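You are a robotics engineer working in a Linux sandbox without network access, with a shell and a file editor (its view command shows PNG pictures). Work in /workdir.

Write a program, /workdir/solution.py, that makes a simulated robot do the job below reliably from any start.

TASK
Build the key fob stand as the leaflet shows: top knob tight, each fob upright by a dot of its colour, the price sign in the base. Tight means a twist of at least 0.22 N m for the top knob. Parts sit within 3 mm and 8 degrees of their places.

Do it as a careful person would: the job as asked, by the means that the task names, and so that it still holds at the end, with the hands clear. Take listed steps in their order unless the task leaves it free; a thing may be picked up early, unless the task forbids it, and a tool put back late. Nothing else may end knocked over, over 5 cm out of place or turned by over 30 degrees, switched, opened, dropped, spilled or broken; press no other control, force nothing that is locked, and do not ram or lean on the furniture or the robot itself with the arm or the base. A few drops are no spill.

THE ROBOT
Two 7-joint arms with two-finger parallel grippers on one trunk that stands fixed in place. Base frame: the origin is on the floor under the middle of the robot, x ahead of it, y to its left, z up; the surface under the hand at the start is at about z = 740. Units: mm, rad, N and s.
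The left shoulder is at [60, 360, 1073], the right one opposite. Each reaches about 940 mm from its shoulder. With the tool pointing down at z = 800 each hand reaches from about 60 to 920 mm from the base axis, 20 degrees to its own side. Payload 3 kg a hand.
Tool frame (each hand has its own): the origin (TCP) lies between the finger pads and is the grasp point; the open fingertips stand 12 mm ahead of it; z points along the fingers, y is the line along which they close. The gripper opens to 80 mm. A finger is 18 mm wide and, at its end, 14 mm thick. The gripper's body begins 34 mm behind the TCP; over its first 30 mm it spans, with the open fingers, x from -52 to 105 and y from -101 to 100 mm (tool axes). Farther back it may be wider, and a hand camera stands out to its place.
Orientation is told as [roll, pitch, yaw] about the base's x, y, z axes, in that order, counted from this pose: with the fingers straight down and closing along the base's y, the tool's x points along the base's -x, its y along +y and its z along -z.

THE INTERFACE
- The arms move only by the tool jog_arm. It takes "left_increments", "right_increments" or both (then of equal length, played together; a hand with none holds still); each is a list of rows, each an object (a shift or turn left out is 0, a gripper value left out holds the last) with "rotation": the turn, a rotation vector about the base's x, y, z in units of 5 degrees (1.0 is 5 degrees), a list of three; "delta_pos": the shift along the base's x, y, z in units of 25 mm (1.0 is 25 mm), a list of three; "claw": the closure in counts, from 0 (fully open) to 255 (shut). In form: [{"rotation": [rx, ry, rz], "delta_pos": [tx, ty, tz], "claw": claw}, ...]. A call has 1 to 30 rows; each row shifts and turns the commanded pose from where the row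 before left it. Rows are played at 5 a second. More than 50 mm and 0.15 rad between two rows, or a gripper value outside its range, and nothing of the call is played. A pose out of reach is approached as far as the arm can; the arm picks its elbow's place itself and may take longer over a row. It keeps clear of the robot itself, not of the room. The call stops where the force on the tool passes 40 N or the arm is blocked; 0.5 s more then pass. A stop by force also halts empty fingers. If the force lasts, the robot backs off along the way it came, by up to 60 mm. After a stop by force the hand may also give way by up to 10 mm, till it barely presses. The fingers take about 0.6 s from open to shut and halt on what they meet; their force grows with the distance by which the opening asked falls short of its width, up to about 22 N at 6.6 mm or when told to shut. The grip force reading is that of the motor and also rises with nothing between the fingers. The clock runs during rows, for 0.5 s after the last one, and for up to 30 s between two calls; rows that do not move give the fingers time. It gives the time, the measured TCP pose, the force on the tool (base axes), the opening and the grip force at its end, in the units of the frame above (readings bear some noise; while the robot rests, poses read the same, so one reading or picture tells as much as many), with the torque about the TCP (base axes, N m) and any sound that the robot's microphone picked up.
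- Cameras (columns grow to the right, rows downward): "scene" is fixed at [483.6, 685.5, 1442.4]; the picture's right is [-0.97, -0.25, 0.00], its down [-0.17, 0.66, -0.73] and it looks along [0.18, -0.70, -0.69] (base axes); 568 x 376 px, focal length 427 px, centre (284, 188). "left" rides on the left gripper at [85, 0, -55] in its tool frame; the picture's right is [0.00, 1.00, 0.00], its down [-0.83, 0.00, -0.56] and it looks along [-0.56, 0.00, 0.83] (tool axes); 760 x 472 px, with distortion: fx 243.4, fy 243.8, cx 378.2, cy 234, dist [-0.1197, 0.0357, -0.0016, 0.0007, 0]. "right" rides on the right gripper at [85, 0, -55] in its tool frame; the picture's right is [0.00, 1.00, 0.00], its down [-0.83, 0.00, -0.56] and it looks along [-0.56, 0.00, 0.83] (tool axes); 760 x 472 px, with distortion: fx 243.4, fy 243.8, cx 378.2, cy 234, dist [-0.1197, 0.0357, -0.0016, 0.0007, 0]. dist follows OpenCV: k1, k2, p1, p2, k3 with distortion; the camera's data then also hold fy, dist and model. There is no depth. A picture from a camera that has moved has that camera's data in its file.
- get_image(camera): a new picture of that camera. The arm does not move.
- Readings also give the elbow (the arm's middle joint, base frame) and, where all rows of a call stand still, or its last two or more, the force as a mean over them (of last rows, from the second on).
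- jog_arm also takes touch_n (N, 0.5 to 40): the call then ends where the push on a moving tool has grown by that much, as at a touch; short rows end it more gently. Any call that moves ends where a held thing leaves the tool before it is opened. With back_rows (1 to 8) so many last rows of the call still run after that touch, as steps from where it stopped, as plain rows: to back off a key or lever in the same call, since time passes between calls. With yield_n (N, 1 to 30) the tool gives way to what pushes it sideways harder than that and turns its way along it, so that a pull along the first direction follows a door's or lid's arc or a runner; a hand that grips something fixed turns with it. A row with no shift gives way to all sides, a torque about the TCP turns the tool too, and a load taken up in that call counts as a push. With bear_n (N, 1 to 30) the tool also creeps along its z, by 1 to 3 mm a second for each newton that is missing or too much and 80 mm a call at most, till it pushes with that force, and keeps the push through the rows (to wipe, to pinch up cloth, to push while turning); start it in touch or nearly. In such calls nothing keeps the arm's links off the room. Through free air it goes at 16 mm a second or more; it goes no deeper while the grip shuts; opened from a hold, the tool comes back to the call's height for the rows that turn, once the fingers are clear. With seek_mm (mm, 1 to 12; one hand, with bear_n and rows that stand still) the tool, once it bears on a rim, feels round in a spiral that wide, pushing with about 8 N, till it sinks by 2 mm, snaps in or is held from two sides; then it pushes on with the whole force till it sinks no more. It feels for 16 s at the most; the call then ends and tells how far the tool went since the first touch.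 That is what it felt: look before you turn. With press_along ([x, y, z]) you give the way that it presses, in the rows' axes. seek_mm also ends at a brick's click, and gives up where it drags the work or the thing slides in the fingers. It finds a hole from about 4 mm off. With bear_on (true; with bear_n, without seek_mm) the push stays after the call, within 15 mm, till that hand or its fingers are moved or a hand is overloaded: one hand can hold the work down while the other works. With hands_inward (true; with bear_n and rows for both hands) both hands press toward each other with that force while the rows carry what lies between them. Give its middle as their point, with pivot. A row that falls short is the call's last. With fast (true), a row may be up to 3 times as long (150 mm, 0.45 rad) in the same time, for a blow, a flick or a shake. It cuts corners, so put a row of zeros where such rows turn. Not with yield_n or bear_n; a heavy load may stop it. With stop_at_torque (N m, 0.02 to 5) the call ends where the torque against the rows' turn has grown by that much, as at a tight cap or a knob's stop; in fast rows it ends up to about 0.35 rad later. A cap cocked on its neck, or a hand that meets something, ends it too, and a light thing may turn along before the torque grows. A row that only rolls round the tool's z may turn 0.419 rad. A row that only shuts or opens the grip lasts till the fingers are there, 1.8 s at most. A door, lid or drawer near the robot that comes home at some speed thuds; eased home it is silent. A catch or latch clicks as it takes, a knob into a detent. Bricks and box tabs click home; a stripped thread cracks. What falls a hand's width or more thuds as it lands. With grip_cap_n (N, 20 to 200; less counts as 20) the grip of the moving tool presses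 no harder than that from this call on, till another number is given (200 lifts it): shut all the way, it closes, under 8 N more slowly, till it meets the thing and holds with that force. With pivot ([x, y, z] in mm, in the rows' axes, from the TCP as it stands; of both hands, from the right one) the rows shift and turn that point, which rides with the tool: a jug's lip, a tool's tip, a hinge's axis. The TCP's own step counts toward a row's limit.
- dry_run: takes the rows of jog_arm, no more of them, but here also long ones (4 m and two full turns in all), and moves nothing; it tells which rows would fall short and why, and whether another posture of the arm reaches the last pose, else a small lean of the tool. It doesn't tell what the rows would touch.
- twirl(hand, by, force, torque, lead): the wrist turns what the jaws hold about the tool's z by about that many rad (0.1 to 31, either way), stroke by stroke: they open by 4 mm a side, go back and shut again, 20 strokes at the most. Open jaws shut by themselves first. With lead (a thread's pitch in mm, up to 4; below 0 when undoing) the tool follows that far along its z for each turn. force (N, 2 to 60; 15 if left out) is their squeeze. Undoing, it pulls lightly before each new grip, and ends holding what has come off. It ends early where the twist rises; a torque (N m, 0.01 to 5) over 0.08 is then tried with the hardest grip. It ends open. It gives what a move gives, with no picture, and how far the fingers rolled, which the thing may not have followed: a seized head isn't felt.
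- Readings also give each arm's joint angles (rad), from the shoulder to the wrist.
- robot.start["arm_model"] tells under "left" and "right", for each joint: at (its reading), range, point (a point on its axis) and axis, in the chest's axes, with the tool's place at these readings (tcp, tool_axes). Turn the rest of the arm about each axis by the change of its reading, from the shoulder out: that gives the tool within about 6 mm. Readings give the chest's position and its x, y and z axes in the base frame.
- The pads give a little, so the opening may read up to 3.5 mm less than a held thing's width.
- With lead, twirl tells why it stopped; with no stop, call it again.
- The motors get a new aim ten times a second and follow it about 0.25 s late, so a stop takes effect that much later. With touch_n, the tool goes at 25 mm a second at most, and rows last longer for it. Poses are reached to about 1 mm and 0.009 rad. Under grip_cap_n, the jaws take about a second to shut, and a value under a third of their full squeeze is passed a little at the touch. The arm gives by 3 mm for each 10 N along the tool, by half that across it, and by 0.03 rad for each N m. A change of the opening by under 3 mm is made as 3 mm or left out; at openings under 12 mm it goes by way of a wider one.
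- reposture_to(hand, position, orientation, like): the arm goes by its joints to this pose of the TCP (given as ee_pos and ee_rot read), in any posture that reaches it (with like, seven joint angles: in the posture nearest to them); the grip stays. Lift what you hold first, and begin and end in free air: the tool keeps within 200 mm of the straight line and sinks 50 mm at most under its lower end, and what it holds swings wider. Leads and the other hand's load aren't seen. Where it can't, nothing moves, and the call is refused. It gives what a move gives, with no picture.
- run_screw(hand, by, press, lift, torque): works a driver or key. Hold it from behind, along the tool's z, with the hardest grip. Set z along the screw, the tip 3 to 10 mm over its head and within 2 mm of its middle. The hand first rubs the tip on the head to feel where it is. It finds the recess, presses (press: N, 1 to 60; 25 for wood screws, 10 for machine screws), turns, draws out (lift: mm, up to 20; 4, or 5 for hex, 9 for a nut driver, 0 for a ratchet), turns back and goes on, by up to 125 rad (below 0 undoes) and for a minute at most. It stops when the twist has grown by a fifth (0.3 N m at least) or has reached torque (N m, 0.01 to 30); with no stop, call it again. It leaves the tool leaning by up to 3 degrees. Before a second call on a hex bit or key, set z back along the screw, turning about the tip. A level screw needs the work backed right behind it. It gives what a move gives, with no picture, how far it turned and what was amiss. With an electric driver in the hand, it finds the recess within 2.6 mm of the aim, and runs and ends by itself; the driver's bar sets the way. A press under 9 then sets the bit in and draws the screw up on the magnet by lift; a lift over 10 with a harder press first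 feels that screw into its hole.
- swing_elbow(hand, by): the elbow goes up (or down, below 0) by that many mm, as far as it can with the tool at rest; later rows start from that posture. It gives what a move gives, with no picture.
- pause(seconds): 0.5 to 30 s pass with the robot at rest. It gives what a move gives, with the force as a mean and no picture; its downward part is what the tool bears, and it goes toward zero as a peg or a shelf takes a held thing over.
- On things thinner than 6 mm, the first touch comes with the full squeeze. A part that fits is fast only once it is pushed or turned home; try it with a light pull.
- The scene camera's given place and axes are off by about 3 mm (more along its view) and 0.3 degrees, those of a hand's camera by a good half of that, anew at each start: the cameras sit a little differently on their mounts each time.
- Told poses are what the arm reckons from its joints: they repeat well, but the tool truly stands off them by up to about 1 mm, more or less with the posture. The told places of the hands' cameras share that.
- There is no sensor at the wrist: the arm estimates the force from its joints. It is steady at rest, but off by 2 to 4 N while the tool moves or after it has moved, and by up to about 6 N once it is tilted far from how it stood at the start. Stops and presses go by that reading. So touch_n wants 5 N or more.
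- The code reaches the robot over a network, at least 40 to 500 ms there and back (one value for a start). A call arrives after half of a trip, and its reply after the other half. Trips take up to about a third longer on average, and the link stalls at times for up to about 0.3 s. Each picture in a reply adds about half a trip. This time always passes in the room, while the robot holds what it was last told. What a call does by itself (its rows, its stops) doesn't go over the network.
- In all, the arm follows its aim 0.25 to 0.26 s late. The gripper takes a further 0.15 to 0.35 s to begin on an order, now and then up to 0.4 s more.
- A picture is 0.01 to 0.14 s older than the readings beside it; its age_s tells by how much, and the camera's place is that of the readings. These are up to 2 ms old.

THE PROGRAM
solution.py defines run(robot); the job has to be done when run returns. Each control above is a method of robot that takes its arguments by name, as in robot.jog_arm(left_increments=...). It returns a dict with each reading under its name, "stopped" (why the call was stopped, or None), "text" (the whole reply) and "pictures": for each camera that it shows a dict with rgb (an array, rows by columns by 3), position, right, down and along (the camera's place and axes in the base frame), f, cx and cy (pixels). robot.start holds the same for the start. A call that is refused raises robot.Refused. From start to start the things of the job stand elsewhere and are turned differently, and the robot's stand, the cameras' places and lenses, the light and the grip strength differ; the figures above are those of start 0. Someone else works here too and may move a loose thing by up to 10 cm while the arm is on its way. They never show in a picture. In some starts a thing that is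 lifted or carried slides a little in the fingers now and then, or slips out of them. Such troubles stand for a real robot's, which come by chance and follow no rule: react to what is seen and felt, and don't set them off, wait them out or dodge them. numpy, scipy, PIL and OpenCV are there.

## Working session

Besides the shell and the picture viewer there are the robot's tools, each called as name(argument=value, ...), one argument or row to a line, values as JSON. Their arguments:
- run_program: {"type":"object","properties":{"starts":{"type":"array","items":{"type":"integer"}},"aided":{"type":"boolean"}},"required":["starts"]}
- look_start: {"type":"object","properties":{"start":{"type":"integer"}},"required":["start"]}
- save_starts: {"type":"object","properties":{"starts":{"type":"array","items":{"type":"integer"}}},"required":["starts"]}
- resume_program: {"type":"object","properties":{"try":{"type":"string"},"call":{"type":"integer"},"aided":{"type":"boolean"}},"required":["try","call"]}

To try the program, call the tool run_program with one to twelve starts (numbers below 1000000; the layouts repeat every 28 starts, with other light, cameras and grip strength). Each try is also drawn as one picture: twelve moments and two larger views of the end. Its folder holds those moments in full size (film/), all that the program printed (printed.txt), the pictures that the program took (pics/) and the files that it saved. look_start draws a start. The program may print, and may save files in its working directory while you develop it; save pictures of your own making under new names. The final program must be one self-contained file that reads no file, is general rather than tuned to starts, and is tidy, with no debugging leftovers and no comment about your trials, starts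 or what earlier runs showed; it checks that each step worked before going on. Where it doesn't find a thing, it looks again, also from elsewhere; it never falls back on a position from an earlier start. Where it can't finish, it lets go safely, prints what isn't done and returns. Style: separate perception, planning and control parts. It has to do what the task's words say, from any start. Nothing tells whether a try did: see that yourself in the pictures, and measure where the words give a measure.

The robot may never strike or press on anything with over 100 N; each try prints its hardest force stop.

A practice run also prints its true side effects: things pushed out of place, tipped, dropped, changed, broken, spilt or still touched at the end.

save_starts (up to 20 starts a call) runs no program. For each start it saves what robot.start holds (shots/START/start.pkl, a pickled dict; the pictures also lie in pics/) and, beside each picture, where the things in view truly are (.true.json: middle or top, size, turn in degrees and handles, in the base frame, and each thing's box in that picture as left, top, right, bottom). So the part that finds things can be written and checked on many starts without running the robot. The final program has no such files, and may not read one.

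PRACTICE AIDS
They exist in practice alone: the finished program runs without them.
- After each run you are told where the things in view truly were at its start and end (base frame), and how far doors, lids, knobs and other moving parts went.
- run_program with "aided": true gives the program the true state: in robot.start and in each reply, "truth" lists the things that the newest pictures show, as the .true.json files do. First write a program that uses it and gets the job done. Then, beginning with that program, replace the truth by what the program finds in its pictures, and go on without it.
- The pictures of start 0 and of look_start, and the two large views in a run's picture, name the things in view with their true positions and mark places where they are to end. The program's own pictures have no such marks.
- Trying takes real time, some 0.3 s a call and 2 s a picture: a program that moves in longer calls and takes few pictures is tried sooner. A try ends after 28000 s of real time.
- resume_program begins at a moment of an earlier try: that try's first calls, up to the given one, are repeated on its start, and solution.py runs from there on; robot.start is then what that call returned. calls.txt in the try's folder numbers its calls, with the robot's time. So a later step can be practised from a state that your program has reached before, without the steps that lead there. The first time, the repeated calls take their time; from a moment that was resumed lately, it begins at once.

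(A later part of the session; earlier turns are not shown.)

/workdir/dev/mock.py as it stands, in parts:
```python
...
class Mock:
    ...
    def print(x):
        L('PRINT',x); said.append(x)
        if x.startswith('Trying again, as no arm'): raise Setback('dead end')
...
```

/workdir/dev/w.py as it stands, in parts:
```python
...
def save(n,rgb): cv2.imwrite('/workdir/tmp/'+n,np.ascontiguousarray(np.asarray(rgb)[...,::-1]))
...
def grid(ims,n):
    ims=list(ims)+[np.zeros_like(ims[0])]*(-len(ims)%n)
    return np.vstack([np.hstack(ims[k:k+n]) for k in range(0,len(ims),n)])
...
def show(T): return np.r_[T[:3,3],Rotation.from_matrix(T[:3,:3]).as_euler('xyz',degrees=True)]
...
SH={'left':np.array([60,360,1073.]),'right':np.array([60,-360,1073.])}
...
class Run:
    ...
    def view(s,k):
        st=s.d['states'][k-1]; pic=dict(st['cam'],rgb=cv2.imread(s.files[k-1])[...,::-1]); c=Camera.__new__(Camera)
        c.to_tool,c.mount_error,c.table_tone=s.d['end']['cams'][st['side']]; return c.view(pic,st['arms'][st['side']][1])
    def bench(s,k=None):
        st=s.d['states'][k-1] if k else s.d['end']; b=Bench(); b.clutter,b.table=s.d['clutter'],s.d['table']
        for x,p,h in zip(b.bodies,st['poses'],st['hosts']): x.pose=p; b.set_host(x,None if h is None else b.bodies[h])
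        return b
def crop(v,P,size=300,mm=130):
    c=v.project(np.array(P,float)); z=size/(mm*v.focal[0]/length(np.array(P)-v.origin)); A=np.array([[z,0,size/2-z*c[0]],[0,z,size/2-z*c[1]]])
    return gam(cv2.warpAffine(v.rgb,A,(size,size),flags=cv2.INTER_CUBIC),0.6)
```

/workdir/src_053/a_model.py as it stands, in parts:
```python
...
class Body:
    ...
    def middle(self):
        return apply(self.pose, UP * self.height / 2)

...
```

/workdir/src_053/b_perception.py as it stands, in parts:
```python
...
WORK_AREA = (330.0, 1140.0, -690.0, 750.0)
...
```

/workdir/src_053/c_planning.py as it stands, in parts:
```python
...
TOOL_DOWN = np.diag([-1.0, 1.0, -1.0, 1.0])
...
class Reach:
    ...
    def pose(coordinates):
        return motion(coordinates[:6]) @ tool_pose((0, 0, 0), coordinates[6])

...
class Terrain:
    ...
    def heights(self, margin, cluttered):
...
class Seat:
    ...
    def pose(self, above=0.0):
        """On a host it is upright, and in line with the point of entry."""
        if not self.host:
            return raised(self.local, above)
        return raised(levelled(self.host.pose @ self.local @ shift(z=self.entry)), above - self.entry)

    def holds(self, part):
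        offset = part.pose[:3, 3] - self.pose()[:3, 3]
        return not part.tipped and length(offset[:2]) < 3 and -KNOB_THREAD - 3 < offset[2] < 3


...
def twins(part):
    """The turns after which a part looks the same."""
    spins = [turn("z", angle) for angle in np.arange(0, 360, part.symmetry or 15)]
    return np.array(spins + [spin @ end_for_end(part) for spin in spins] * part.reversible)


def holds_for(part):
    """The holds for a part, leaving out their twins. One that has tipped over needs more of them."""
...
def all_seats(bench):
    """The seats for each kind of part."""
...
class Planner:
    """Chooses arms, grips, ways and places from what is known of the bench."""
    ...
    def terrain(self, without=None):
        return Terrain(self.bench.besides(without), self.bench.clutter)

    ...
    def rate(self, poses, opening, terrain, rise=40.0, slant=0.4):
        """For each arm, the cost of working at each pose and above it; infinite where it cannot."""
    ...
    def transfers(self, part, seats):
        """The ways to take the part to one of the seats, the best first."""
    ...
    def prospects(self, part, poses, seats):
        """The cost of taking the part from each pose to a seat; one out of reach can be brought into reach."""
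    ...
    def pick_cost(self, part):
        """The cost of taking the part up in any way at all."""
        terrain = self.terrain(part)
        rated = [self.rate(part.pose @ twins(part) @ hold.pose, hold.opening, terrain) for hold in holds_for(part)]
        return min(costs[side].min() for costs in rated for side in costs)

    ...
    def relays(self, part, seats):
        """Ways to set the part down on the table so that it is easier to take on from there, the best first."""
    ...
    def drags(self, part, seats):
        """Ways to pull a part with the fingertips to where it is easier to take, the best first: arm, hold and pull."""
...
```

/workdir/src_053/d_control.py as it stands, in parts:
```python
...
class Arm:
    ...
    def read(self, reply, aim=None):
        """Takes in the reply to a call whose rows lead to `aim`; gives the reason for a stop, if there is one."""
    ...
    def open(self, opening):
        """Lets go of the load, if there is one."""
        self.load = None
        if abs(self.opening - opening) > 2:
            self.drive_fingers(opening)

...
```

run_program(
  starts=[152,153,154,155,156,157,158,159,160,161,162,163],
)

```text
start 152: the program ran to its end; ended at 1028 s after 474 calls; force stops 0; side effects: none; picture: runs/053_start152/film.png
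truly, at the start (base frame, mm): stand base middle [646.0, -130.0, 847.0], turned -108.0 degrees; short sleeve middle [635.0, -2.0, 750.0], turned 63.0 degrees; long sleeve middle [536.0, 156.0, 767.0], turned 151.0 degrees; orange sleeve middle [529.0, 70.0, 762.0], turned -125.0 degrees; large tier middle [718.0, 159.0, 755.0], turned 164.0 degrees; small tier middle [698.0, -318.0, 755.0], turned -111.0 degrees; red key fob middle [483.0, -269.0, 778.0], turned -101.0 degrees; blue key fob middle [471.0, -330.0, 778.0], turned -101.0 degrees; red key fob middle [522.0, -276.0, 778.0], turned -101.0 degrees; blue key fob middle [511.0, -337.0, 778.0], turned -101.0 degrees; red key fob middle [561.0, -284.0, 778.0], turned -101.0 degrees; blue key fob middle [550.0, -344.0, 778.0], turned -101.0 degrees; red key fob middle [601.0, -291.0, 778.0], turned -101.0 degrees; blue key fob middle [589.0, -352.0, 778.0], turned -101.0 degrees; green key fob middle [460.0, -391.0, 778.0], turned -101.0 degrees; green key fob middle [499.0, -398.0, 778.0], turned -101.0 degrees
truly, at the end (base frame, mm): stand base middle [692.0, -128.0, 847.0], turned 42.0 degrees; long sleeve middle [673.0, -106.0, 841.0], turned -62.0 degrees; orange sleeve middle [672.0, -106.0, 920.0], turned 24.0 degrees; large tier middle [672.0, -105.0, 799.0], turned -48.0 degrees; small tier middle [672.0, -106.0, 883.0], turned 42.0 degrees; red key fob middle [615.0, -156.0, 822.0], turned -48.0 degrees; blue key fob middle [748.0, -110.0, 822.0], turned 87.0 degrees; red key fob middle [729.0, -55.0, 822.0], turned -48.0 degrees; blue key fob middle [677.0, -30.0, 822.0], turned -3.0 degrees; red key fob middle [723.0, -162.0, 822.0], turned 42.0 degrees; blue key fob middle [667.0, -181.0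, 822.0], turned 177.0 degrees; red key fob middle [622.0, -48.0, 822.0], turned -138.0 degrees; blue key fob middle [597.0, -100.0, 822.0], turned 86.0 degrees; green key fob middle [699.0, -136.0, 906.0], turned 41.0 degrees; green key fob middle [645.0, -76.0, 906.0], turned 42.0 degrees; green key fob middle [642.0, -132.0, 906.0], turned 132.0 degrees
[75] long sleeve has slipped from the fingers.
[474] The key fob stand is built.
calls 474 pics 74 sim 1027.5 real 1264 heard [37, 60]

start 153: the program ran to its end; ended at 1070 s after 476 calls; force stops 0; side effects: none; picture: runs/053_start153/film.png
truly, at the start (base frame, mm): stand base middle [730.0, 114.0, 847.0], turned -90.0 degrees; short sleeve middle [538.0, 440.0, 750.0], turned 177.0 degrees; long sleeve middle [536.0, 242.0, 767.0], turned 36.0 degrees; orange sleeve middle [565.0, 3.0, 762.0], turned -139.0 degrees; large tier middle [734.0, 426.0, 755.0], turned -122.0 degrees; small tier middle [845.0, -50.0, 755.0], turned -81.0 degrees; red key fob middle [578.0, -80.0, 778.0], turned -84.0 degrees; blue key fob middle [584.0, -141.0, 778.0], turned -84.0 degrees; red key fob middle [618.0, -75.0, 778.0], turned -84.0 degrees; blue key fob middle [624.0, -137.0, 778.0], turned -84.0 degrees; red key fob middle [657.0, -71.0, 778.0], turned -84.0 degrees; blue key fob middle [664.0, -133.0, 778.0], turned -84.0 degrees; red key fob middle [697.0, -67.0, 778.0], turned -84.0 degrees; blue key fob middle [704.0, -129.0, 778.0], turned -84.0 degrees; green key fob middle [591.0, -203.0, 778.0], turned -84.0 degrees; green key fob middle [631.0, -199.0, 778.0], turned -84.0 degrees
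truly, at the end (base frame, mm): stand base middle [665.0, 98.0, 847.0], turned 29.0 degrees; long sleeve middle [650.0, 125.0, 841.0], turned 154.0 degrees; orange sleeve middle [651.0, 125.0, 920.0], turned -21.0 degrees; large tier middle [651.0, 125.0, 799.0], turned 28.0 degrees; small tier middle [650.0, 125.0, 883.0], turned 28.0 degrees; red key fob middle [584.0, 89.0, 822.0], turned -62.0 degrees; blue key fob middle [629.0, 52.0, 822.0], turned -16.0 degrees; red key fob middle [687.0, 58.0, 822.0], turned -152.0 degrees; blue key fob middle [723.0, 103.0, 822.0], turned -107.0 degrees; red key fob middle [717.0, 162.0, 822.0], turned -62.0 degrees; blue key fob middle [672.0, 198.0, 822.0], turned -17.0 degrees; red key fob middle [614.0, 192.0, 822.0], turned 29.0 degrees; blue key fob middle [578.0, 147.0, 822.0], turned -106.0 degrees; green key fob middle [616.0, 105.0, 906.0], turned -62.0 degrees; green key fob middle [686.0, 144.0, 906.0], turned 118.0 degrees; green key fob middle [670.0, 90.0, 906.0], turned 28.0 degrees
[476] The key fob stand is built.
calls 476 pics 73 sim 1070.3 real 1284 heard [37, 56]

start 154: the program ran to its end; ended at 982 s after 455 calls; force stops 0; side effects: none; picture: runs/053_start154/film.png
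truly, at the start (base frame, mm): stand base middle [687.0, 302.0, 847.0], turned -75.0 degrees; short sleeve middle [545.0, 147.0, 750.0], turned -157.0 degrees; long sleeve middle [497.0, 405.0, 767.0], turned -42.0 degrees; orange sleeve middle [482.0, 561.0, 762.0], turned -94.0 degrees; large tier middle [687.0, 574.0, 755.0], turned -103.0 degrees; small tier middle [803.0, 145.0, 755.0], turned 136.0 degrees; red key fob middle [584.0, 80.0, 778.0], turned -78.0 degrees; blue key fob middle [597.0, 19.0, 778.0], turned -78.0 degrees; red key fob middle [623.0, 88.0, 778.0], turned -78.0 degrees; blue key fob middle [636.0, 28.0, 778.0], turned -78.0 degrees; red key fob middle [662.0, 97.0, 778.0], turned -78.0 degrees; blue key fob middle [675.0, 36.0, 778.0], turned -78.0 degrees; red key fob middle [701.0, 105.0, 778.0], turned -78.0 degrees; blue key fob middle [714.0, 44.0, 778.0], turned -78.0 degrees; green key fob middle [610.0, -41.0, 778.0], turned -78.0 degrees; green key fob middle [649.0, -33.0, 778.0], turned -78.0 degrees
truly, at the end (base frame, mm): stand base middle [688.0, 319.0, 847.0], turned -107.0 degrees; long sleeve middle [716.0, 310.0, 841.0], turned -73.0 degrees; orange sleeve middle [716.0, 310.0, 920.0], turned -127.0 degrees; large tier middle [717.0, 310.0, 799.0], turned -107.0 degrees; small tier middle [717.0, 310.0, 883.0], turned 72.0 degrees; red key fob middle [740.0, 382.0, 822.0], turned 163.0 degrees; blue key fob middle [752.0, 242.0, 822.0], turned 28.0 degrees; red key fob middle [644.0, 332.0, 822.0], turned 73.0 degrees; blue key fob middle [649.0, 275.0, 822.0], turned 118.0 degrees; red key fob middle [693.0, 237.0, 822.0], turned 163.0 degrees; blue key fob middle [784.0, 345.0, 822.0], turned 117.0 degrees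; red key fob middle [789.0, 287.0, 822.0], turned -108.0 degrees; blue key fob middle [681.0, 377.0, 822.0], turned -153.0 degrees; green key fob middle [729.0, 349.0, 906.0], turned 162.0 degrees; green key fob middle [704.0, 272.0, 906.0], turned -18.0 degrees; green key fob middle [678.0, 322.0, 906.0], turned -108.0 degrees
[102] orange sleeve is not where it was.
[455] The key fob stand is built.
calls 455 pics 76 sim 981.5 real 1252 heard [38, 57]

start 155: the program ran to its end; ended at 2166 s after 763 calls; force stops 0; side effects: none; picture: runs/053_start155/film.png
truly, at the start (base frame, mm): stand base middle [735.0, 83.0, 847.0], turned 32.0 degrees; short sleeve middle [564.0, 134.0, 750.0], turned -26.0 degrees; long sleeve middle [543.0, 352.0, 767.0], turned 96.0 degrees; orange sleeve middle [808.0, 249.0, 762.0], turned -84.0 degrees; large tier middle [729.0, 429.0, 755.0], turned 160.0 degrees; small tier middle [915.0, -172.0, 755.0], turned 161.0 degrees; red key fob middle [563.0, -74.0, 778.0], turned -90.0 degrees; blue key fob middle [563.0, -136.0, 778.0], turned -90.0 degrees; red key fob middle [603.0, -74.0, 778.0], turned -90.0 degrees; blue key fob middle [603.0, -136.0, 778.0], turned -90.0 degrees; red key fob middle [643.0, -74.0, 778.0], turned -90.0 degrees; blue key fob middle [643.0, -136.0, 778.0], turned -90.0 degrees; red key fob middle [683.0, -74.0, 778.0], turned -90.0 degrees; blue key fob middle [683.0, -136.0, 778.0], turned -90.0 degrees; green key fob middle [563.0, -198.0, 778.0], turned -90.0 degrees; green key fob middle [603.0, -198.0, 778.0], turned -90.0 degrees
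truly, at the end (base frame, mm): stand base middle [620.0, 115.0, 847.0], turned -61.0 degrees; long sleeve middle [646.0, 130.0, 841.0], turned 3.0 degrees; orange sleeve middle [646.0, 130.0, 920.0], turned -170.0 degrees; large tier middle [646.0, 130.0, 799.0], turned 29.0 degrees; small tier middle [647.0, 130.0, 883.0], turned 29.0 degrees; red key fob middle [609.0, 196.0, 822.0], turned -152.0 degrees; blue key fob middle [850.0, 160.0, 754.0], turned 84.0 degrees; red key fob middle [713.0, 167.0, 822.0], turned -61.0 degrees; blue key fob middle [626.0, 57.0, 822.0], turned 164.0 degrees; red key fob middle [684.0, 64.0, 822.0], turned -151.0 degrees; blue key fob middle [667.0, 203.0, 822.0], turned 164.0 degrees; red key fob middle [580.0, 93.0, 822.0], turned -61.0 degrees; blue key fob middle [573.0, 151.0, 822.0], turned 74.0 degrees; green key fob middle [627.0, 165.0, 906.0], turned -151.0 degrees; green key fob middle [681.0, 150.0, 906.0], turned 119.0 degrees; green key fob middle [612.0, 110.0, 906.0], turned -61.0 degrees
[271] blue fob has slipped from the fingers.
[455] Trying again, as no arm can take the blue fob to its place.
[480] Trying again, as no arm can take the blue fob to its place.
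[502] Trying again, as no arm can take the blue fob to its place.
[525] Trying again, as no arm can take the blue fob to its place.
[546] Trying again, as no arm can take the blue fob to its place.
[568] Trying again, as no arm can take the blue fob to its place.
[589] Trying again, as no arm can take the blue fob to its place.
[610] Trying again, as no arm can take the blue fob to its place.
[631] Trying again, as no arm can take the blue fob to its place.
[653] Trying again, as no arm can take the blue fob to its place.
[674] Trying again, as no arm can take the blue fob to its place.
[696] Trying again, as no arm can take the blue fob to its place.
[718] Trying again, as no arm can take the blue fob to its place.
[739] Trying again, as no arm can take the blue fob to its place.
[760] Trying again, as no arm can take the blue fob to its place.
[760] Stopped, as the work does not get on.
[763] Not done: blue fob not in place.
calls 763 pics 172 sim 2165.6 real 2431 heard [38, 64, 271]

start 156: the program ran to its end; ended at 1009 s after 458 calls; force stops 0; side effects: none; picture: runs/053_start156/film.png
truly, at the start (base frame, mm): stand base middle [724.0, 226.0, 847.0], turned -85.0 degrees; short sleeve middle [547.0, 489.0, 750.0], turned 99.0 degrees; long sleeve middle [563.0, 238.0, 767.0], turned 143.0 degrees; orange sleeve middle [501.0, 554.0, 762.0], turned 150.0 degrees; large tier middle [771.0, 523.0, 755.0], turned -142.0 degrees; small tier middle [816.0, 63.0, 755.0], turned 3.0 degrees; red key fob middle [569.0, 20.0, 778.0], turned -84.0 degrees; blue key fob middle [575.0, -41.0, 778.0], turned -84.0 degrees; red key fob middle [608.0, 24.0, 778.0], turned -84.0 degrees; blue key fob middle [614.0, -37.0, 778.0], turned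 -84.0 degrees; red key fob middle [648.0, 28.0, 778.0], turned -84.0 degrees; blue key fob middle [654.0, -33.0, 778.0], turned -84.0 degrees; red key fob middle [688.0, 32.0, 778.0], turned -84.0 degrees; blue key fob middle [694.0, -30.0, 778.0], turned -84.0 degrees; green key fob middle [581.0, -103.0, 778.0], turned -84.0 degrees; green key fob middle [621.0, -99.0, 778.0], turned -84.0 degrees
truly, at the end (base frame, mm): stand base middle [632.0, 259.0, 847.0], turned -161.0 degrees; long sleeve middle [642.0, 231.0, 841.0], turned 71.0 degrees; orange sleeve middle [642.0, 230.0, 920.0], turned 64.0 degrees; large tier middle [643.0, 231.0, 799.0], turned 109.0 degrees; small tier middle [642.0, 231.0, 883.0], turned 18.0 degrees; red key fob middle [715.0, 256.0, 822.0], turned 109.0 degrees; blue key fob middle [676.0, 299.0, 822.0], turned 154.0 degrees; red key fob middle [618.0, 302.0, 822.0], turned 19.0 degrees; blue key fob middle [711.0, 197.0, 822.0], turned -117.0 degrees; red key fob middle [571.0, 206.0, 822.0], turned -71.0 degrees; blue key fob middle [609.0, 162.0, 822.0], turned 154.0 degrees; red key fob middle [667.0, 159.0, 822.0], turned 18.0 degrees; blue key fob middle [575.0, 264.0, 822.0], turned -117.0 degrees; green key fob middle [630.0, 269.0, 906.0], turned -162.0 degrees; green key fob middle [680.0, 243.0, 906.0], turned 108.0 degrees; green key fob middle [604.0, 218.0, 906.0], turned -72.0 degrees
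[31] short sleeve has slipped from the fingers.
[458] The key fob stand is built.
calls 458 pics 74 sim 1009.3 real 1227 heard [53, 72]

start 157: the program ran to its end; ended at 1214 s after 550 calls; force stops 0; side effects: none; picture: runs/053_start157/film.png
truly, at the start (base frame, mm): stand base middle [737.0, 6.0, 847.0], turned 109.0 degrees; short sleeve middle [548.0, -36.0, 750.0], turned 165.0 degrees; long sleeve middle [570.0, 108.0, 767.0], turned -160.0 degrees; orange sleeve middle [616.0, 267.0, 762.0], turned -90.0 degrees; large tier middle [773.0, 289.0, 755.0], turned -23.0 degrees; small tier middle [837.0, -181.0, 755.0], turned 97.0 degrees; red key fob middle [565.0, -188.0, 778.0], turned -87.0 degrees; blue key fob middle [568.0, -250.0, 778.0], turned -87.0 degrees; red key fob middle [605.0, -186.0, 778.0], turned -87.0 degrees; blue key fob middle [608.0, -248.0, 778.0], turned -87.0 degrees; red key fob middle [645.0, -184.0, 778.0], turned -87.0 degrees; blue key fob middle [648.0, -246.0, 778.0], turned -87.0 degrees; red key fob middle [684.0, -182.0, 778.0], turned -87.0 degrees; blue key fob middle [688.0, -244.0, 778.0], turned -87.0 degrees; green key fob middle [571.0, -312.0, 778.0], turned -87.0 degrees; green key fob middle [611.0, -310.0, 778.0], turned -87.0 degrees
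truly, at the end (base frame, mm): stand base middle [669.0, 37.0, 847.0], turned -131.0 degrees; long sleeve middle [692.0, 17.0, 841.0], turned -37.0 degrees; orange sleeve middle [692.0, 16.0, 920.0], turned 36.0 degrees; large tier middle [691.0, 17.0, 799.0], turned 139.0 degrees; small tier middle [691.0, 16.0, 883.0], turned 139.0 degrees; red key fob middle [641.0, -40.0, 822.0], turned -41.0 degrees; blue key fob middle [696.0, -59.0, 822.0], turned 4.0 degrees; red key fob middle [748.0, -34.0, 822.0], turned 49.0 degrees; blue key fob middle [687.0, 93.0, 822.0], turned 3.0 degrees; red key fob middle [741.0, 74.0, 822.0], turned -41.0 degrees; blue key fob middle [768.0, 22.0, 822.0], turned -86.0 degrees; red key fob middle [634.0, 68.0, 822.0], turned 49.0 degrees; blue key fob middle [615.0, 12.0, 822.0], turned 94.0 degrees; green key fob middle [662.0, 43.0, 906.0], turned -132.0 degrees; green key fob middle [665.0, -14.0, 906.0], turned 138.0 degrees; green key fob middle [722.0, -10.0, 906.0], turned -131.0 degrees
[97] small tier has slipped from the fingers.
[117] small tier has slipped from the fingers.
[158] orange sleeve has slipped from the fingers.
[550] The key fob stand is built.
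calls 550 pics 86 sim 1214.0 real 1459 heard [38, 61]

start 158: the program ran to its end; ended at 1137 s after 545 calls; force stops 0; side effects: none; picture: runs/053_start158/film.png
truly, at the start (base frame, mm): stand base middle [778.0, 102.0, 847.0], turned -88.0 degrees; short sleeve middle [593.0, 161.0, 750.0], turned 170.0 degrees; long sleeve middle [603.0, 52.0, 767.0], turned -55.0 degrees; orange sleeve middle [852.0, 249.0, 762.0], turned 157.0 degrees; large tier middle [807.0, 425.0, 755.0], turned -60.0 degrees; small tier middle [856.0, -76.0, 755.0], turned -84.0 degrees; red key fob middle [619.0, -69.0, 778.0], turned -90.0 degrees; blue key fob middle [619.0, -131.0, 778.0], turned -90.0 degrees; red key fob middle [659.0, -69.0, 778.0], turned -90.0 degrees; blue key fob middle [659.0, -131.0, 778.0], turned -90.0 degrees; red key fob middle [699.0, -69.0, 778.0], turned -90.0 degrees; blue key fob middle [699.0, -131.0, 778.0], turned -90.0 degrees; red key fob middle [739.0, -69.0, 778.0], turned -90.0 degrees; blue key fob middle [739.0, -131.0, 778.0], turned -90.0 degrees; green key fob middle [619.0, -193.0, 778.0], turned -90.0 degrees; green key fob middle [659.0, -193.0, 778.0], turned -90.0 degrees
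truly, at the end (base frame, mm): stand base middle [692.0, 103.0, 847.0], turned 19.0 degrees; long sleeve middle [683.0, 131.0, 841.0], turned 18.0 degrees; orange sleeve middle [682.0, 131.0, 920.0], turned -109.0 degrees; large tier middle [683.0, 131.0, 799.0], turned 18.0 degrees; small tier middle [683.0, 131.0, 883.0], turned 18.0 degrees; red key fob middle [610.0, 107.0, 822.0], turned -71.0 degrees; blue key fob middle [648.0, 63.0, 822.0], turned -26.0 degrees; red key fob middle [755.0, 156.0, 822.0], turned -71.0 degrees; blue key fob middle [751.0, 97.0, 822.0], turned -116.0 degrees; red key fob middle [707.0, 59.0, 822.0], turned 18.0 degrees; blue key fob middle [717.0, 199.0, 822.0], turned -27.0 degrees; red key fob middle [659.0, 203.0, 822.0], turned -162.0 degrees; blue key fob middle [615.0, 165.0, 822.0], turned -117.0 degrees; green key fob middle [694.0, 93.0, 906.0], turned 18.0 degrees; green key fob middle [670.0, 169.0, 906.0], turned -162.0 degrees; green key fob middle [721.0, 143.0, 906.0], turned -72.0 degrees
[545] The key fob stand is built.
calls 545 pics 79 sim 1137.2 real 1465 heard [37, 60]

start 159: the program ran to its end; ended at 1033 s after 487 calls; force stops 0; side effects: none; picture: runs/053_start159/film.png
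truly, at the start (base frame, mm): stand base middle [639.0, -68.0, 847.0], turned -106.0 degrees; short sleeve middle [600.0, -184.0, 750.0], turned -147.0 degrees; long sleeve middle [603.0, 133.0, 767.0], turned -50.0 degrees; orange sleeve middle [591.0, 209.0, 762.0], turned 178.0 degrees; large tier middle [798.0, 200.0, 755.0], turned 99.0 degrees; small tier middle [761.0, -454.0, 755.0], turned 56.0 degrees; red key fob middle [500.0, -224.0, 778.0], turned -103.0 degrees; blue key fob middle [487.0, -284.0, 778.0], turned -103.0 degrees; red key fob middle [539.0, -233.0, 778.0], turned -103.0 degrees; blue key fob middle [526.0, -293.0, 778.0], turned -103.0 degrees; red key fob middle [578.0, -242.0, 778.0], turned -103.0 degrees; blue key fob middle [565.0, -302.0, 778.0], turned -103.0 degrees; red key fob middle [617.0, -251.0, 778.0], turned -103.0 degrees; blue key fob middle [604.0, -311.0, 778.0], turned -103.0 degrees; green key fob middle [473.0, -345.0, 778.0], turned -103.0 degrees; green key fob middle [512.0, -354.0, 778.0], turned -103.0 degrees
truly, at the end (base frame, mm): stand base middle [686.0, -78.0, 847.0], turned 43.0 degrees; long sleeve middle [666.0, -56.0, 841.0], turned 99.0 degrees; orange sleeve middle [665.0, -57.0, 920.0], turned -34.0 degrees; large tier middle [666.0, -56.0, 799.0], turned -137.0 degrees; small tier middle [665.0, -56.0, 883.0], turned -137.0 degrees; red key fob middle [610.0, -108.0, 822.0], turned -47.0 degrees; blue key fob middle [663.0, -133.0, 822.0], turned -2.0 degrees; red key fob middle [721.0, -4.0, 822.0], turned -47.0 degrees; blue key fob middle [742.0, -59.0, 822.0], turned -92.0 degrees; red key fob middle [717.0, -112.0, 822.0], turned 43.0 degrees; blue key fob middle [668.0, 20.0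, 822.0], turned -2.0 degrees; red key fob middle [613.0, -1.0, 822.0], turned 43.0 degrees; blue key fob middle [589.0, -54.0, 822.0], turned 88.0 degrees; green key fob middle [693.0, -86.0, 906.0], turned 43.0 degrees; green key fob middle [694.0, -29.0, 906.0], turned 134.0 degrees; green key fob middle [637.0, -27.0, 906.0], turned 43.0 degrees
[487] The key fob stand is built.
calls 487 pics 74 sim 1032.5 real 1288 heard [38]

start 160: the program ran to its end; ended at 1254 s after 480 calls; force stops 0; side effects: none; picture: runs/053_start160/film.png
truly, at the start (base frame, mm): stand base middle [700.0, 8.0, 847.0], turned -84.0 degrees; short sleeve middle [633.0, -124.0, 750.0], turned 98.0 degrees; long sleeve middle [730.0, -127.0, 767.0], turned 153.0 degrees; orange sleeve middle [643.0, 173.0, 762.0], turned -126.0 degrees; large tier middle [810.0, 239.0, 755.0], turned 178.0 degrees; small tier middle [843.0, -168.0, 755.0], turned 77.0 degrees; red key fob middle [605.0, -199.0, 778.0], turned -87.0 degrees; blue key fob middle [608.0, -261.0, 778.0], turned -87.0 degrees; red key fob middle [645.0, -197.0, 778.0], turned -87.0 degrees; blue key fob middle [647.0, -259.0, 778.0], turned -87.0 degrees; red key fob middle [685.0, -195.0, 778.0], turned -87.0 degrees; blue key fob middle [687.0, -257.0, 778.0], turned -87.0 degrees; red key fob middle [725.0, -193.0, 778.0], turned -87.0 degrees; blue key fob middle [727.0, -255.0, 778.0], turned -87.0 degrees; green key fob middle [610.0, -323.0, 778.0], turned -87.0 degrees; green key fob middle [650.0, -321.0, 778.0], turned -87.0 degrees
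truly, at the end (base frame, mm): stand base middle [681.0, 7.0, 847.0], turned -100.0 degrees; long sleeve middle [711.0, 2.0, 841.0], turned 146.0 degrees; orange sleeve middle [711.0, 2.0, 920.0], turned -139.0 degrees; large tier middle [711.0, 2.0, 799.0], turned 170.0 degrees; small tier middle [711.0, 2.0, 883.0], turned 169.0 degrees; red key fob middle [725.0, 77.0, 822.0], turned 170.0 degrees; blue key fob middle [754.0, -61.0, 822.0], turned 35.0 degrees; red key fob middle [697.0, -73.0, 822.0], turned 170.0 degrees; blue key fob middle [774.0, 45.0, 822.0], turned -55.0 degrees; red key fob middle [636.0, 16.0, 822.0], turned -101.0 degrees; blue key fob middle [649.0, -41.0, 822.0], turned 125.0 degrees; red key fob middle [786.0, -12.0, 822.0], turned -101.0 degrees; blue key fob middle [668.0, 64.0, 822.0], turned 35.0 degrees; green key fob middle [672.0, 9.0, 906.0], turned -100.0 degrees; green key fob middle [719.0, 41.0, 906.0], turned -11.0 degrees; green key fob middle [751.0, -6.0, 906.0], turned -101.0 degrees
[90] small tier is not where it was.
[480] The key fob stand is built.
calls 480 pics 79 sim 1254.0 real 1490 heard [37, 60]

start 161: the program ran to its end; ended at 1266 s after 522 calls; force stops 0; side effects: none; picture: runs/053_start161/film.png
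truly, at the start (base frame, mm): stand base middle [791.0, -99.0, 847.0], turned -96.0 degrees; short sleeve middle [639.0, -4.0, 750.0], turned 144.0 degrees; long sleeve middle [724.0, 86.0, 767.0], turned 41.0 degrees; orange sleeve middle [879.0, 16.0, 762.0], turned 51.0 degrees; large tier middle [909.0, 208.0, 755.0], turned -31.0 degrees; small tier middle [865.0, -258.0, 755.0], turned -100.0 degrees; red key fob middle [629.0, -256.0, 778.0], turned -96.0 degrees; blue key fob middle [622.0, -317.0, 778.0], turned -96.0 degrees; red key fob middle [669.0, -260.0, 778.0], turned -96.0 degrees; blue key fob middle [662.0, -321.0, 778.0], turned -96.0 degrees; red key fob middle [708.0, -264.0, 778.0], turned -96.0 degrees; blue key fob middle [702.0, -326.0, 778.0], turned -96.0 degrees; red key fob middle [748.0, -268.0, 778.0], turned -96.0 degrees; blue key fob middle [742.0, -330.0, 778.0], turned -96.0 degrees; green key fob middle [616.0, -379.0, 778.0], turned -96.0 degrees; green key fob middle [656.0, -383.0, 778.0], turned -96.0 degrees
truly, at the end (base frame, mm): stand base middle [703.0, -21.0, 847.0], turned -109.0 degrees; long sleeve middle [732.0, -31.0, 841.0], turned 25.0 degrees; orange sleeve middle [731.0, -31.0, 920.0], turned 92.0 degrees; large tier middle [732.0, -31.0, 799.0], turned -110.0 degrees; small tier middle [732.0, -31.0, 883.0], turned -110.0 degrees; red key fob middle [758.0, 41.0, 822.0], turned 160.0 degrees; blue key fob middle [662.0, -63.0, 822.0], turned -65.0 degrees; red key fob middle [707.0, -102.0, 822.0], turned 161.0 degrees; blue key fob middle [764.0, -99.0, 822.0], turned -155.0 degrees; red key fob middle [660.0, -6.0, 822.0], turned 70.0 degrees; blue key fob middle [700.0, 38.0, 822.0], turned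 25.0 degrees; red key fob middle [803.0, -57.0, 822.0], turned -110.0 degrees; blue key fob middle [801.0, 2.0, 822.0], turned -65.0 degrees; green key fob middle [694.0, -17.0, 906.0], turned -110.0 degrees; green key fob middle [745.0, 7.0, 906.0], turned -19.0 degrees; green key fob middle [770.0, -44.0, 906.0], turned -110.0 degrees
[522] The key fob stand is built.
calls 522 pics 81 sim 1266.0 real 1572 heard [38, 86]

start 162: the program ran to its end; ended at 1027 s after 447 calls; force stops 0; side effects: none; picture: runs/053_start162/film.png
truly, at the start (base frame, mm): stand base middle [669.0, 203.0, 847.0], turned -77.0 degrees; short sleeve middle [571.0, 296.0, 750.0], turned -155.0 degrees; long sleeve middle [532.0, 117.0, 767.0], turned -107.0 degrees; orange sleeve middle [821.0, 214.0, 762.0], turned -22.0 degrees; large tier middle [625.0, 486.0, 755.0], turned -65.0 degrees; small tier middle [792.0, 80.0, 755.0], turned 101.0 degrees; red key fob middle [568.0, 1.0, 778.0], turned -77.0 degrees; blue key fob middle [583.0, -59.0, 778.0], turned -77.0 degrees; red key fob middle [607.0, 11.0, 778.0], turned -77.0 degrees; blue key fob middle [621.0, -50.0, 778.0], turned -77.0 degrees; red key fob middle [646.0, 20.0, 778.0], turned -77.0 degrees; blue key fob middle [660.0, -40.0, 778.0], turned -77.0 degrees; red key fob middle [685.0, 29.0, 778.0], turned -77.0 degrees; blue key fob middle [699.0, -31.0, 778.0], turned -77.0 degrees; green key fob middle [597.0, -119.0, 778.0], turned -77.0 degrees; green key fob middle [636.0, -110.0, 778.0], turned -77.0 degrees
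truly, at the end (base frame, mm): stand base middle [566.0, 294.0, 847.0], turned -75.0 degrees; long sleeve middle [594.0, 301.0, 841.0], turned -106.0 degrees; orange sleeve middle [594.0, 302.0, 920.0], turned -23.0 degrees; large tier middle [595.0, 301.0, 799.0], turned -76.0 degrees; small tier middle [594.0, 301.0, 883.0], turned 104.0 degrees; red key fob middle [576.0, 375.0, 822.0], turned -166.0 degrees; blue key fob middle [634.0, 367.0, 822.0], turned 149.0 degrees; red key fob middle [668.0, 319.0, 822.0], turned -76.0 degrees; blue key fob middle [660.0, 262.0, 822.0], turned -121.0 degrees; red key fob middle [614.0, 227.0, 822.0], turned -166.0 degrees; blue key fob middle [555.0, 236.0, 822.0], turned 149.0 degrees; red key fob middle [521.0, 282.0, 822.0], turned -76.0 degrees; blue key fob middle [529.0, 341.0, 822.0], turned -121.0 degrees; green key fob middle [584.0, 340.0, 906.0], turned -167.0 degrees; green key fob middle [633.0, 311.0, 906.0], turned 104.0 degrees; green key fob middle [555.0, 292.0, 906.0], turned 103.0 degrees
[447] The key fob stand is built.
calls 447 pics 71 sim 1026.9 real 1274 heard [38, 58]

start 163: the program ran to its end; ended at 1406 s after 649 calls; force stops 0; side effects: none; picture: runs/053_start163/film.png
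truly, at the start (base frame, mm): stand base middle [660.0, 15.0, 847.0], turned -111.0 degrees; short sleeve middle [631.0, 306.0, 750.0], turned 103.0 degrees; long sleeve middle [513.0, 163.0, 767.0], turned -58.0 degrees; orange sleeve middle [625.0, 214.0, 762.0], turned 21.0 degrees; large tier middle [817.0, 232.0, 755.0], turned 8.0 degrees; small tier middle [756.0, -256.0, 755.0], turned 163.0 degrees; red key fob middle [487.0, -81.0, 778.0], turned -105.0 degrees; blue key fob middle [472.0, -141.0, 778.0], turned -105.0 degrees; red key fob middle [526.0, -91.0, 778.0], turned -105.0 degrees; blue key fob middle [510.0, -151.0, 778.0], turned -105.0 degrees; red key fob middle [565.0, -101.0, 778.0], turned -105.0 degrees; blue key fob middle [549.0, -161.0, 778.0], turned -105.0 degrees; red key fob middle [603.0, -112.0, 778.0], turned -105.0 degrees; blue key fob middle [588.0, -171.0, 778.0], turned -105.0 degrees; green key fob middle [456.0, -201.0, 778.0], turned -105.0 degrees; green key fob middle [494.0, -211.0, 778.0], turned -105.0 degrees
truly, at the end (base frame, mm): stand base middle [720.0, 112.0, 847.0], turned 18.0 degrees; long sleeve middle [711.0, 141.0, 841.0], turned 65.0 degrees; orange sleeve middle [710.0, 141.0, 920.0], turned 143.0 degrees; large tier middle [711.0, 141.0, 799.0], turned 107.0 degrees; small tier middle [710.0, 141.0, 883.0], turned -73.0 degrees; red key fob middle [638.0, 119.0, 822.0], turned -73.0 degrees; blue key fob middle [644.0, 176.0, 822.0], turned -118.0 degrees; red key fob middle [784.0, 163.0, 822.0], turned -73.0 degrees; blue key fob middle [746.0, 208.0, 822.0], turned -28.0 degrees; red key fob middle [734.0, 68.0, 822.0], turned 17.0 degrees; blue key fob middle [778.0, 106.0, 822.0],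 turned -118.0 degrees; red key fob middle [688.0, 214.0, 822.0], turned 17.0 degrees; blue key fob middle [675.0, 74.0, 822.0], turned -28.0 degrees; green key fob middle [672.0, 129.0, 906.0], turned -72.0 degrees; green key fob middle [698.0, 180.0, 906.0], turned -163.0 degrees; green key fob middle [748.0, 152.0, 906.0], turned 107.0 degrees
[47] large tier is not where it was.
[109] small tier has slipped from the fingers.
[312] blue fob has slipped from the fingers.
[649] The key fob stand is built.
calls 649 pics 102 sim 1405.8 real 1683 heard [37, 73]
```

```bash
cd /workdir && W=200 dev/lg 053_start155 262 300 | grep -v " fit "; grep "search blue\|search base" runs/053_start155/log.txt | sed -n 3,14p | cut -c1-140
```

```text
264 = choose -> T(left blue fob c9.8 pick[563. -137. 782.7 -0.2 -26.9 0.5] place[667.6 202.9 825.5 0. -27. -105.8] drop0)
268 = feel [563.3 -136.4 782.1 0. -27. -0.] -> 0.72
271 jog l 30 [827.5 100.4 897.7] [2.2 -21.8 -17.3] F [-2.1 3.5 0.4] Tz -0.31 w 0.0 STOP 25  the held thing left the tool; the commanded pose is now the measured one thud 
271 PRINT Trying again, as the blue fob has slipped from the fingers.
271 > find blue fob
278 search blue fob pic 47 2 True [849. 159.3 754.] z [0.06, 1.0, -0.0] xz 0.00 None
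288 search blue fob pic 50 3 True [849.4 159.6 754.] z [0.07, 1.0, 0.0] xz -0.00 None
288 = choose -> None
288 = choose -> None
291 rep l 0 [390.1 540.6 1080.2] [-0.2 -0.2 -0.2] F [-3.1 0.2 2.3] Tz -0.09 w 80.0 
293 = choose -> T(right blue fob c9.8 pick[603.6 -136.4 782.3 0.2 -24.2 179.8] place[626.1 56.7 826.5 0. -24. 74.2] drop0)
298 = feel [603.5 -135.5 782.5 0. -24. -179.9] -> -0.90
 465  1258   search base pic 76 2 True [645.9 129.4 847.5] z [-0.0, 0.0, 1.0] xz -0.00 None
 471  1273   search blue fob pic 78 2 True [849.4 159.7 754. ] z [0.05, 1.0, 0.0] xz 0.00 None
 480  1290   search blue fob pic 81 3 True [849.4 159.7 754. ] z [0.06, 1.0, 0.0] xz 0.00 None
 487  1323   search base pic 83 2 True [645.7 129.6 847.5] z [-0.0, 0.0, 1.0] xz -0.00 None
 493  1337   search blue fob pic 85 2 True [849.6 159.4 754. ] z [0.06, 1.0, 0.0] xz 0.00 None
 502  1355   search blue fob pic 88 3 True [849.5 159.6 754. ] z [0.06, 1.0, 0.0] xz -0.00 None
 508  1386   search base pic 90 2 True [645.9 129.4 847.5] z [-0.0, 0.0, 1.0] xz -0.00 None
 515  1402   search blue fob pic 92 2 True [849.1 159.3 754. ] z [0.04, 1.0, 0.0] xz 0.00 None
 525  1420   search blue fob pic 95 3 True [849.4 159.6 754. ] z [0.07, 1.0, 0.0] xz -0.00 None
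 531  1452   search base pic 97 2 True [645.8 129.5 847.5] z [-0.0, 0.0, 1.0] xz -0.00 None
 537  1466   search blue fob pic 99 2 True [849.6 159.5 754. ] z [0.05, 1.0, 0.0] xz -0.00 None
 546  1484   search blue fob pic 102 3 True [849.4 159.6 754. ] z [0.06, 1.0, 0.0] xz -0.00 None
```

```bash
cd /workdir && cat > tmp/t155.py <<'EOF'
exec(open('dev/w.py').read())
import warnings; warnings.simplefilter('ignore')
R=Run('053_start155'); B=R.bench(82); P=Planner(B,SH); S=all_seats(B)
f=[p for p in B.fobs if p.tipped][0]; print(show(f.pose),f.middle,show(B.base.pose))
free={n:[s for s in ss if not any(s.holds(p) for p in B.parts if p.name==n)] for n,ss in S.items()}
V=[R.view(k) for k in (77,79,80,81)]
top=grid([crop(v,f.middle,300,m) for v,m in zip(V,(420,100,100,100))],4)
T=P.terrain(f); H=T.heights(0,True); im=cv2.applyColorMap(np.uint8(np.clip((H-740),0,255)),cv2.COLORMAP_JET)[...,::-1].copy()
cv2.circle(im,tuple(np.int32(f.middle[:2]-WORK_AREA[::2])[::-1]),8,(255,255,255),-1)
cv2.polylines(im,[np.int32(B.table-WORK_AREA[::2])[:,::-1]],True,(255,255,255),1)
im=cv2.resize(im,(1200,int(1200*im.shape[0]/im.shape[1])))[::2,::2]; 
save('a.png',np.vstack([top,np.hstack([im,im*0])]))
print('pick',P.pick_cost(f),'prospect',P.prospects(f,[f.pose],free[f.name]))
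for h in holds_for(f):
    ps=f.pose@twins(f)@h.pose; r=P.rate(ps,h.opening,T)
    for s in r:
        for c,p in zip(r[s],ps):
            if np.isfinite(c): print(s,round(c,1),h.width,h.final,h.cost,show(p@TOOL_DOWN).round())
print(len(P.transfers(f,free[f.name])),len(P.relays(f,free[f.name])),len(P.drags(f,free[f.name])))
EOF
python3 tmp/t155.py; awk '$1>=480 && $1<=481' runs/053_start155/log.txt | cut -c1-220 | head
```

```text
[847.27 125.75 754.   -90.    -0.    -3.61] [849.41 159.68 754.  ] [645.87 129.43 740.    -0.     0.    29.77]
pick inf prospect [inf]
0 0 0
 480  1290   pic 81 left
 480  1290   search blue fob pic 81 3 True [849.4 159.7 754. ] z [0.06, 1.0, 0.0] xz 0.00 None
 480  1290  = choose -> None
 480  1290  = choose -> None
 480  1290  = stand_goal blue fob -> None
 480  1290  PRINT Trying again, as no arm can take the blue fob to its place.
 480  1290  > find base
```

View /workdir/tmp/a.png

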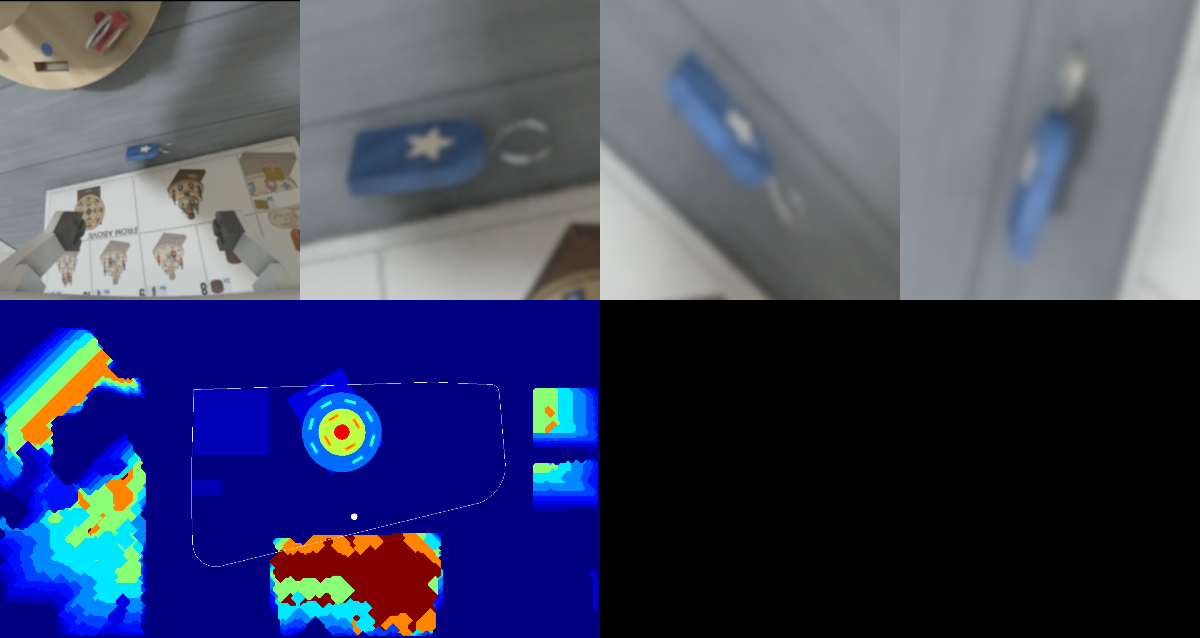

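```bash
cd /workdir && cat dev/drops.py; sed -n '/^def make_fob/,/^def make_rack/p' src/a_model.py; grep -h "search .* fob\|search sign" runs/04[0-9]*/log.txt runs/05*/log.txt | awk '{print}' | wc -l
```

```text
"""drops.py SEED0 SEED1 [kinds]: a carried fob lands somewhere; does the planner get it seated?"""
import sys; _a=sys.argv[1:]; __name__='x'
exec(open('/workdir/dev/mock.py').read())
RUNS=[d.split('/')[-2] for d in sorted(glob.glob('/workdir/runs/04[478]_*/states.pkl'))]
KINDS=_a[2].split(',') if len(_a)>2 else ['edge','rack','lean','base','table','tier']
def sample(kind,f,B,rng):
    T=Terrain(B.besides(f),[]); lie=lambda: turn('z',rng.uniform(0,360))@turn('y',90)@shift(z=-f.height/2)
    def depth(p): return T.depth(replace(f,pose=p).surface(3)[None],0)[0]
    for _ in range(3000):
        if kind in('edge','table'):
            c=B.rack.middle+(B.base.middle-B.rack.middle)*rng.uniform(0,1); p=shift(*(c[:2]+rng.normal(0,90,2)),TABLE_Z+3.6)@lie()
            if depth(p)>0 or cv2.pointPolygonTest(B.table,tuple(p[:2,3]),True)<-10: continue
            if kind=='edge' and T.depth(replace(f,pose=p).surface(3)[None],3)[0]<=0: continue
            return p
        if kind in('rack','base','tier'):
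            h,z={'rack':(B.rack,14),'base':(B.base,24),'tier':(B.named('large tier'),16)}[kind]
            p=shift(*(h.pose[:2,3]+rng.uniform(-130,130,2)),h.pose[2,3]+z+4.6)@lie(); m=apply(p,UP*24)
            under=Terrain([h],[]).depth(m[None,None]+[[[8,0,0]],[[-8,0,0]],[[0,8,0]],[[0,-8,0]]],0)
            if depth(p)<=0 and (under>-8).all(): return raised(p,-1)
        if kind=='lean':
            half=B.rack.solids[0].half; k=rng.integers(4); a=rng.uniform(18,40)
            p=B.rack.pose@turn('z',90*k)@shift(half[k%2],rng.uniform(-1,1)*half[1-k%2],14.3)@turn('y',a)@shift(rng.uniform(0,25),0,3.5)@lie()
            low=replace(f,pose=p).surface(3)[:,2].min()-TABLE_Z
            if 0<low<1 and Terrain([b for b in B.besides(f) if b is not B.rack],[]).depth(replace(f,pose=p).surface(3)[None],0)[0]<=0: return p
def setup(seed):
    global M
    rng=np.random.default_rng(seed); kind=KINDS[seed%len(KINDS)]; name=RUNS[rng.integers(len(RUNS))]; R=Run(name); B0=R.bench()
    ks=[(k,a[2]) for k,s in enumerate(R.d['states']) for a in s['arms'].values() if a[2] and B0.bodies[a[2]].flat and s['tight']]
    if not ks: return None
    k,i=ks[rng.integers(len(ks))]; st=R.d['states'][k]; M=Mock(0,0,0); job=Job(_Spy(M)); b=job.bench; b.clutter,b.table=R.d['clutter'],R.d['table']
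    for x,p,h in zip(b.bodies,st['poses'],st['hosts']): x.pose=p; b.set_host(x,None if h is None else b.bodies[h])
    for j,x in enumerate(b.bodies):
        if x in b.parts and j not in st['todo']: job.seated[x]=min(job.seats[x.name],key=lambda s:length(s.pose()[:3,3]-x.pose[:3,3]))
    job.knob_tight=True; f=b.bodies[i]; p=sample(kind,f,b,rng)
    if p is None: return None
    f.move_to(p); b.set_host(f,b.resting(f,p,0)[1]); return kind,name,job,f
if len(_a)>1:
  for seed in (eval(_a[0]) if _a[1]=="-" else range(int(_a[0]),int(_a[1]))):
    os.makedirs(f'/workdir/runs/drop{seed}',exist_ok=True); _log=open(f'/workdir/runs/drop{seed}/log.txt','w'); _S.update(n=0,depth=0); t0=time.time(); said=[]
    s=setup(seed)
    if not s: continue
    kind,name,job,f=s; at0=f.middle; res='patience'; others=[p for p in job.to_place if p is not f]
    Job.to_place=property(lambda j:[f]*(f not in j.seated))
    for n in range(9):
        try: job.recover(); job.next_step()
        except Setback as e:
            L('PRINT',e); said.append(str(e)[:30]); job.note_lost(e.lost)
            if 'no arm' in str(e): res='DEAD'; break
        except Exception: res=traceback.format_exc()[-500:]; break
        if f in job.seated: res='ok'; break
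    txt=open(_log.name).read()
    builtins.print(seed,kind,name[-3:],f.name,at0,res,'steps',n+1,'drags',txt.count('bear_n'),'%.0fs'%(time.time()-t0),sorted(set(M.hits))[:4],said[:2],f.middle if res!='ok' else '',flush=True)
def make_fob(colour):
    """Like the sign, it faces along x. It has a ring on top and an emblem on each face."""
    return Body(f"{colour} fob", [
        box(colour, 7, 28, (0, 32)),
        cylinder(colour, 28, 7, shift(z=32) @ UPRIGHT_DISC),
        cylinder(None, 21, 2.5, shift(z=57.5) @ UPRIGHT_DISC),
        *(cylinder(None, 15, mark(face), shift(z=28) @ UPRIGHT_DISC) for face in (-3.5, 3.5)),
    ], 68, symmetry=180, grip_width=28, grip_height=39)


def make_rack():
154
```

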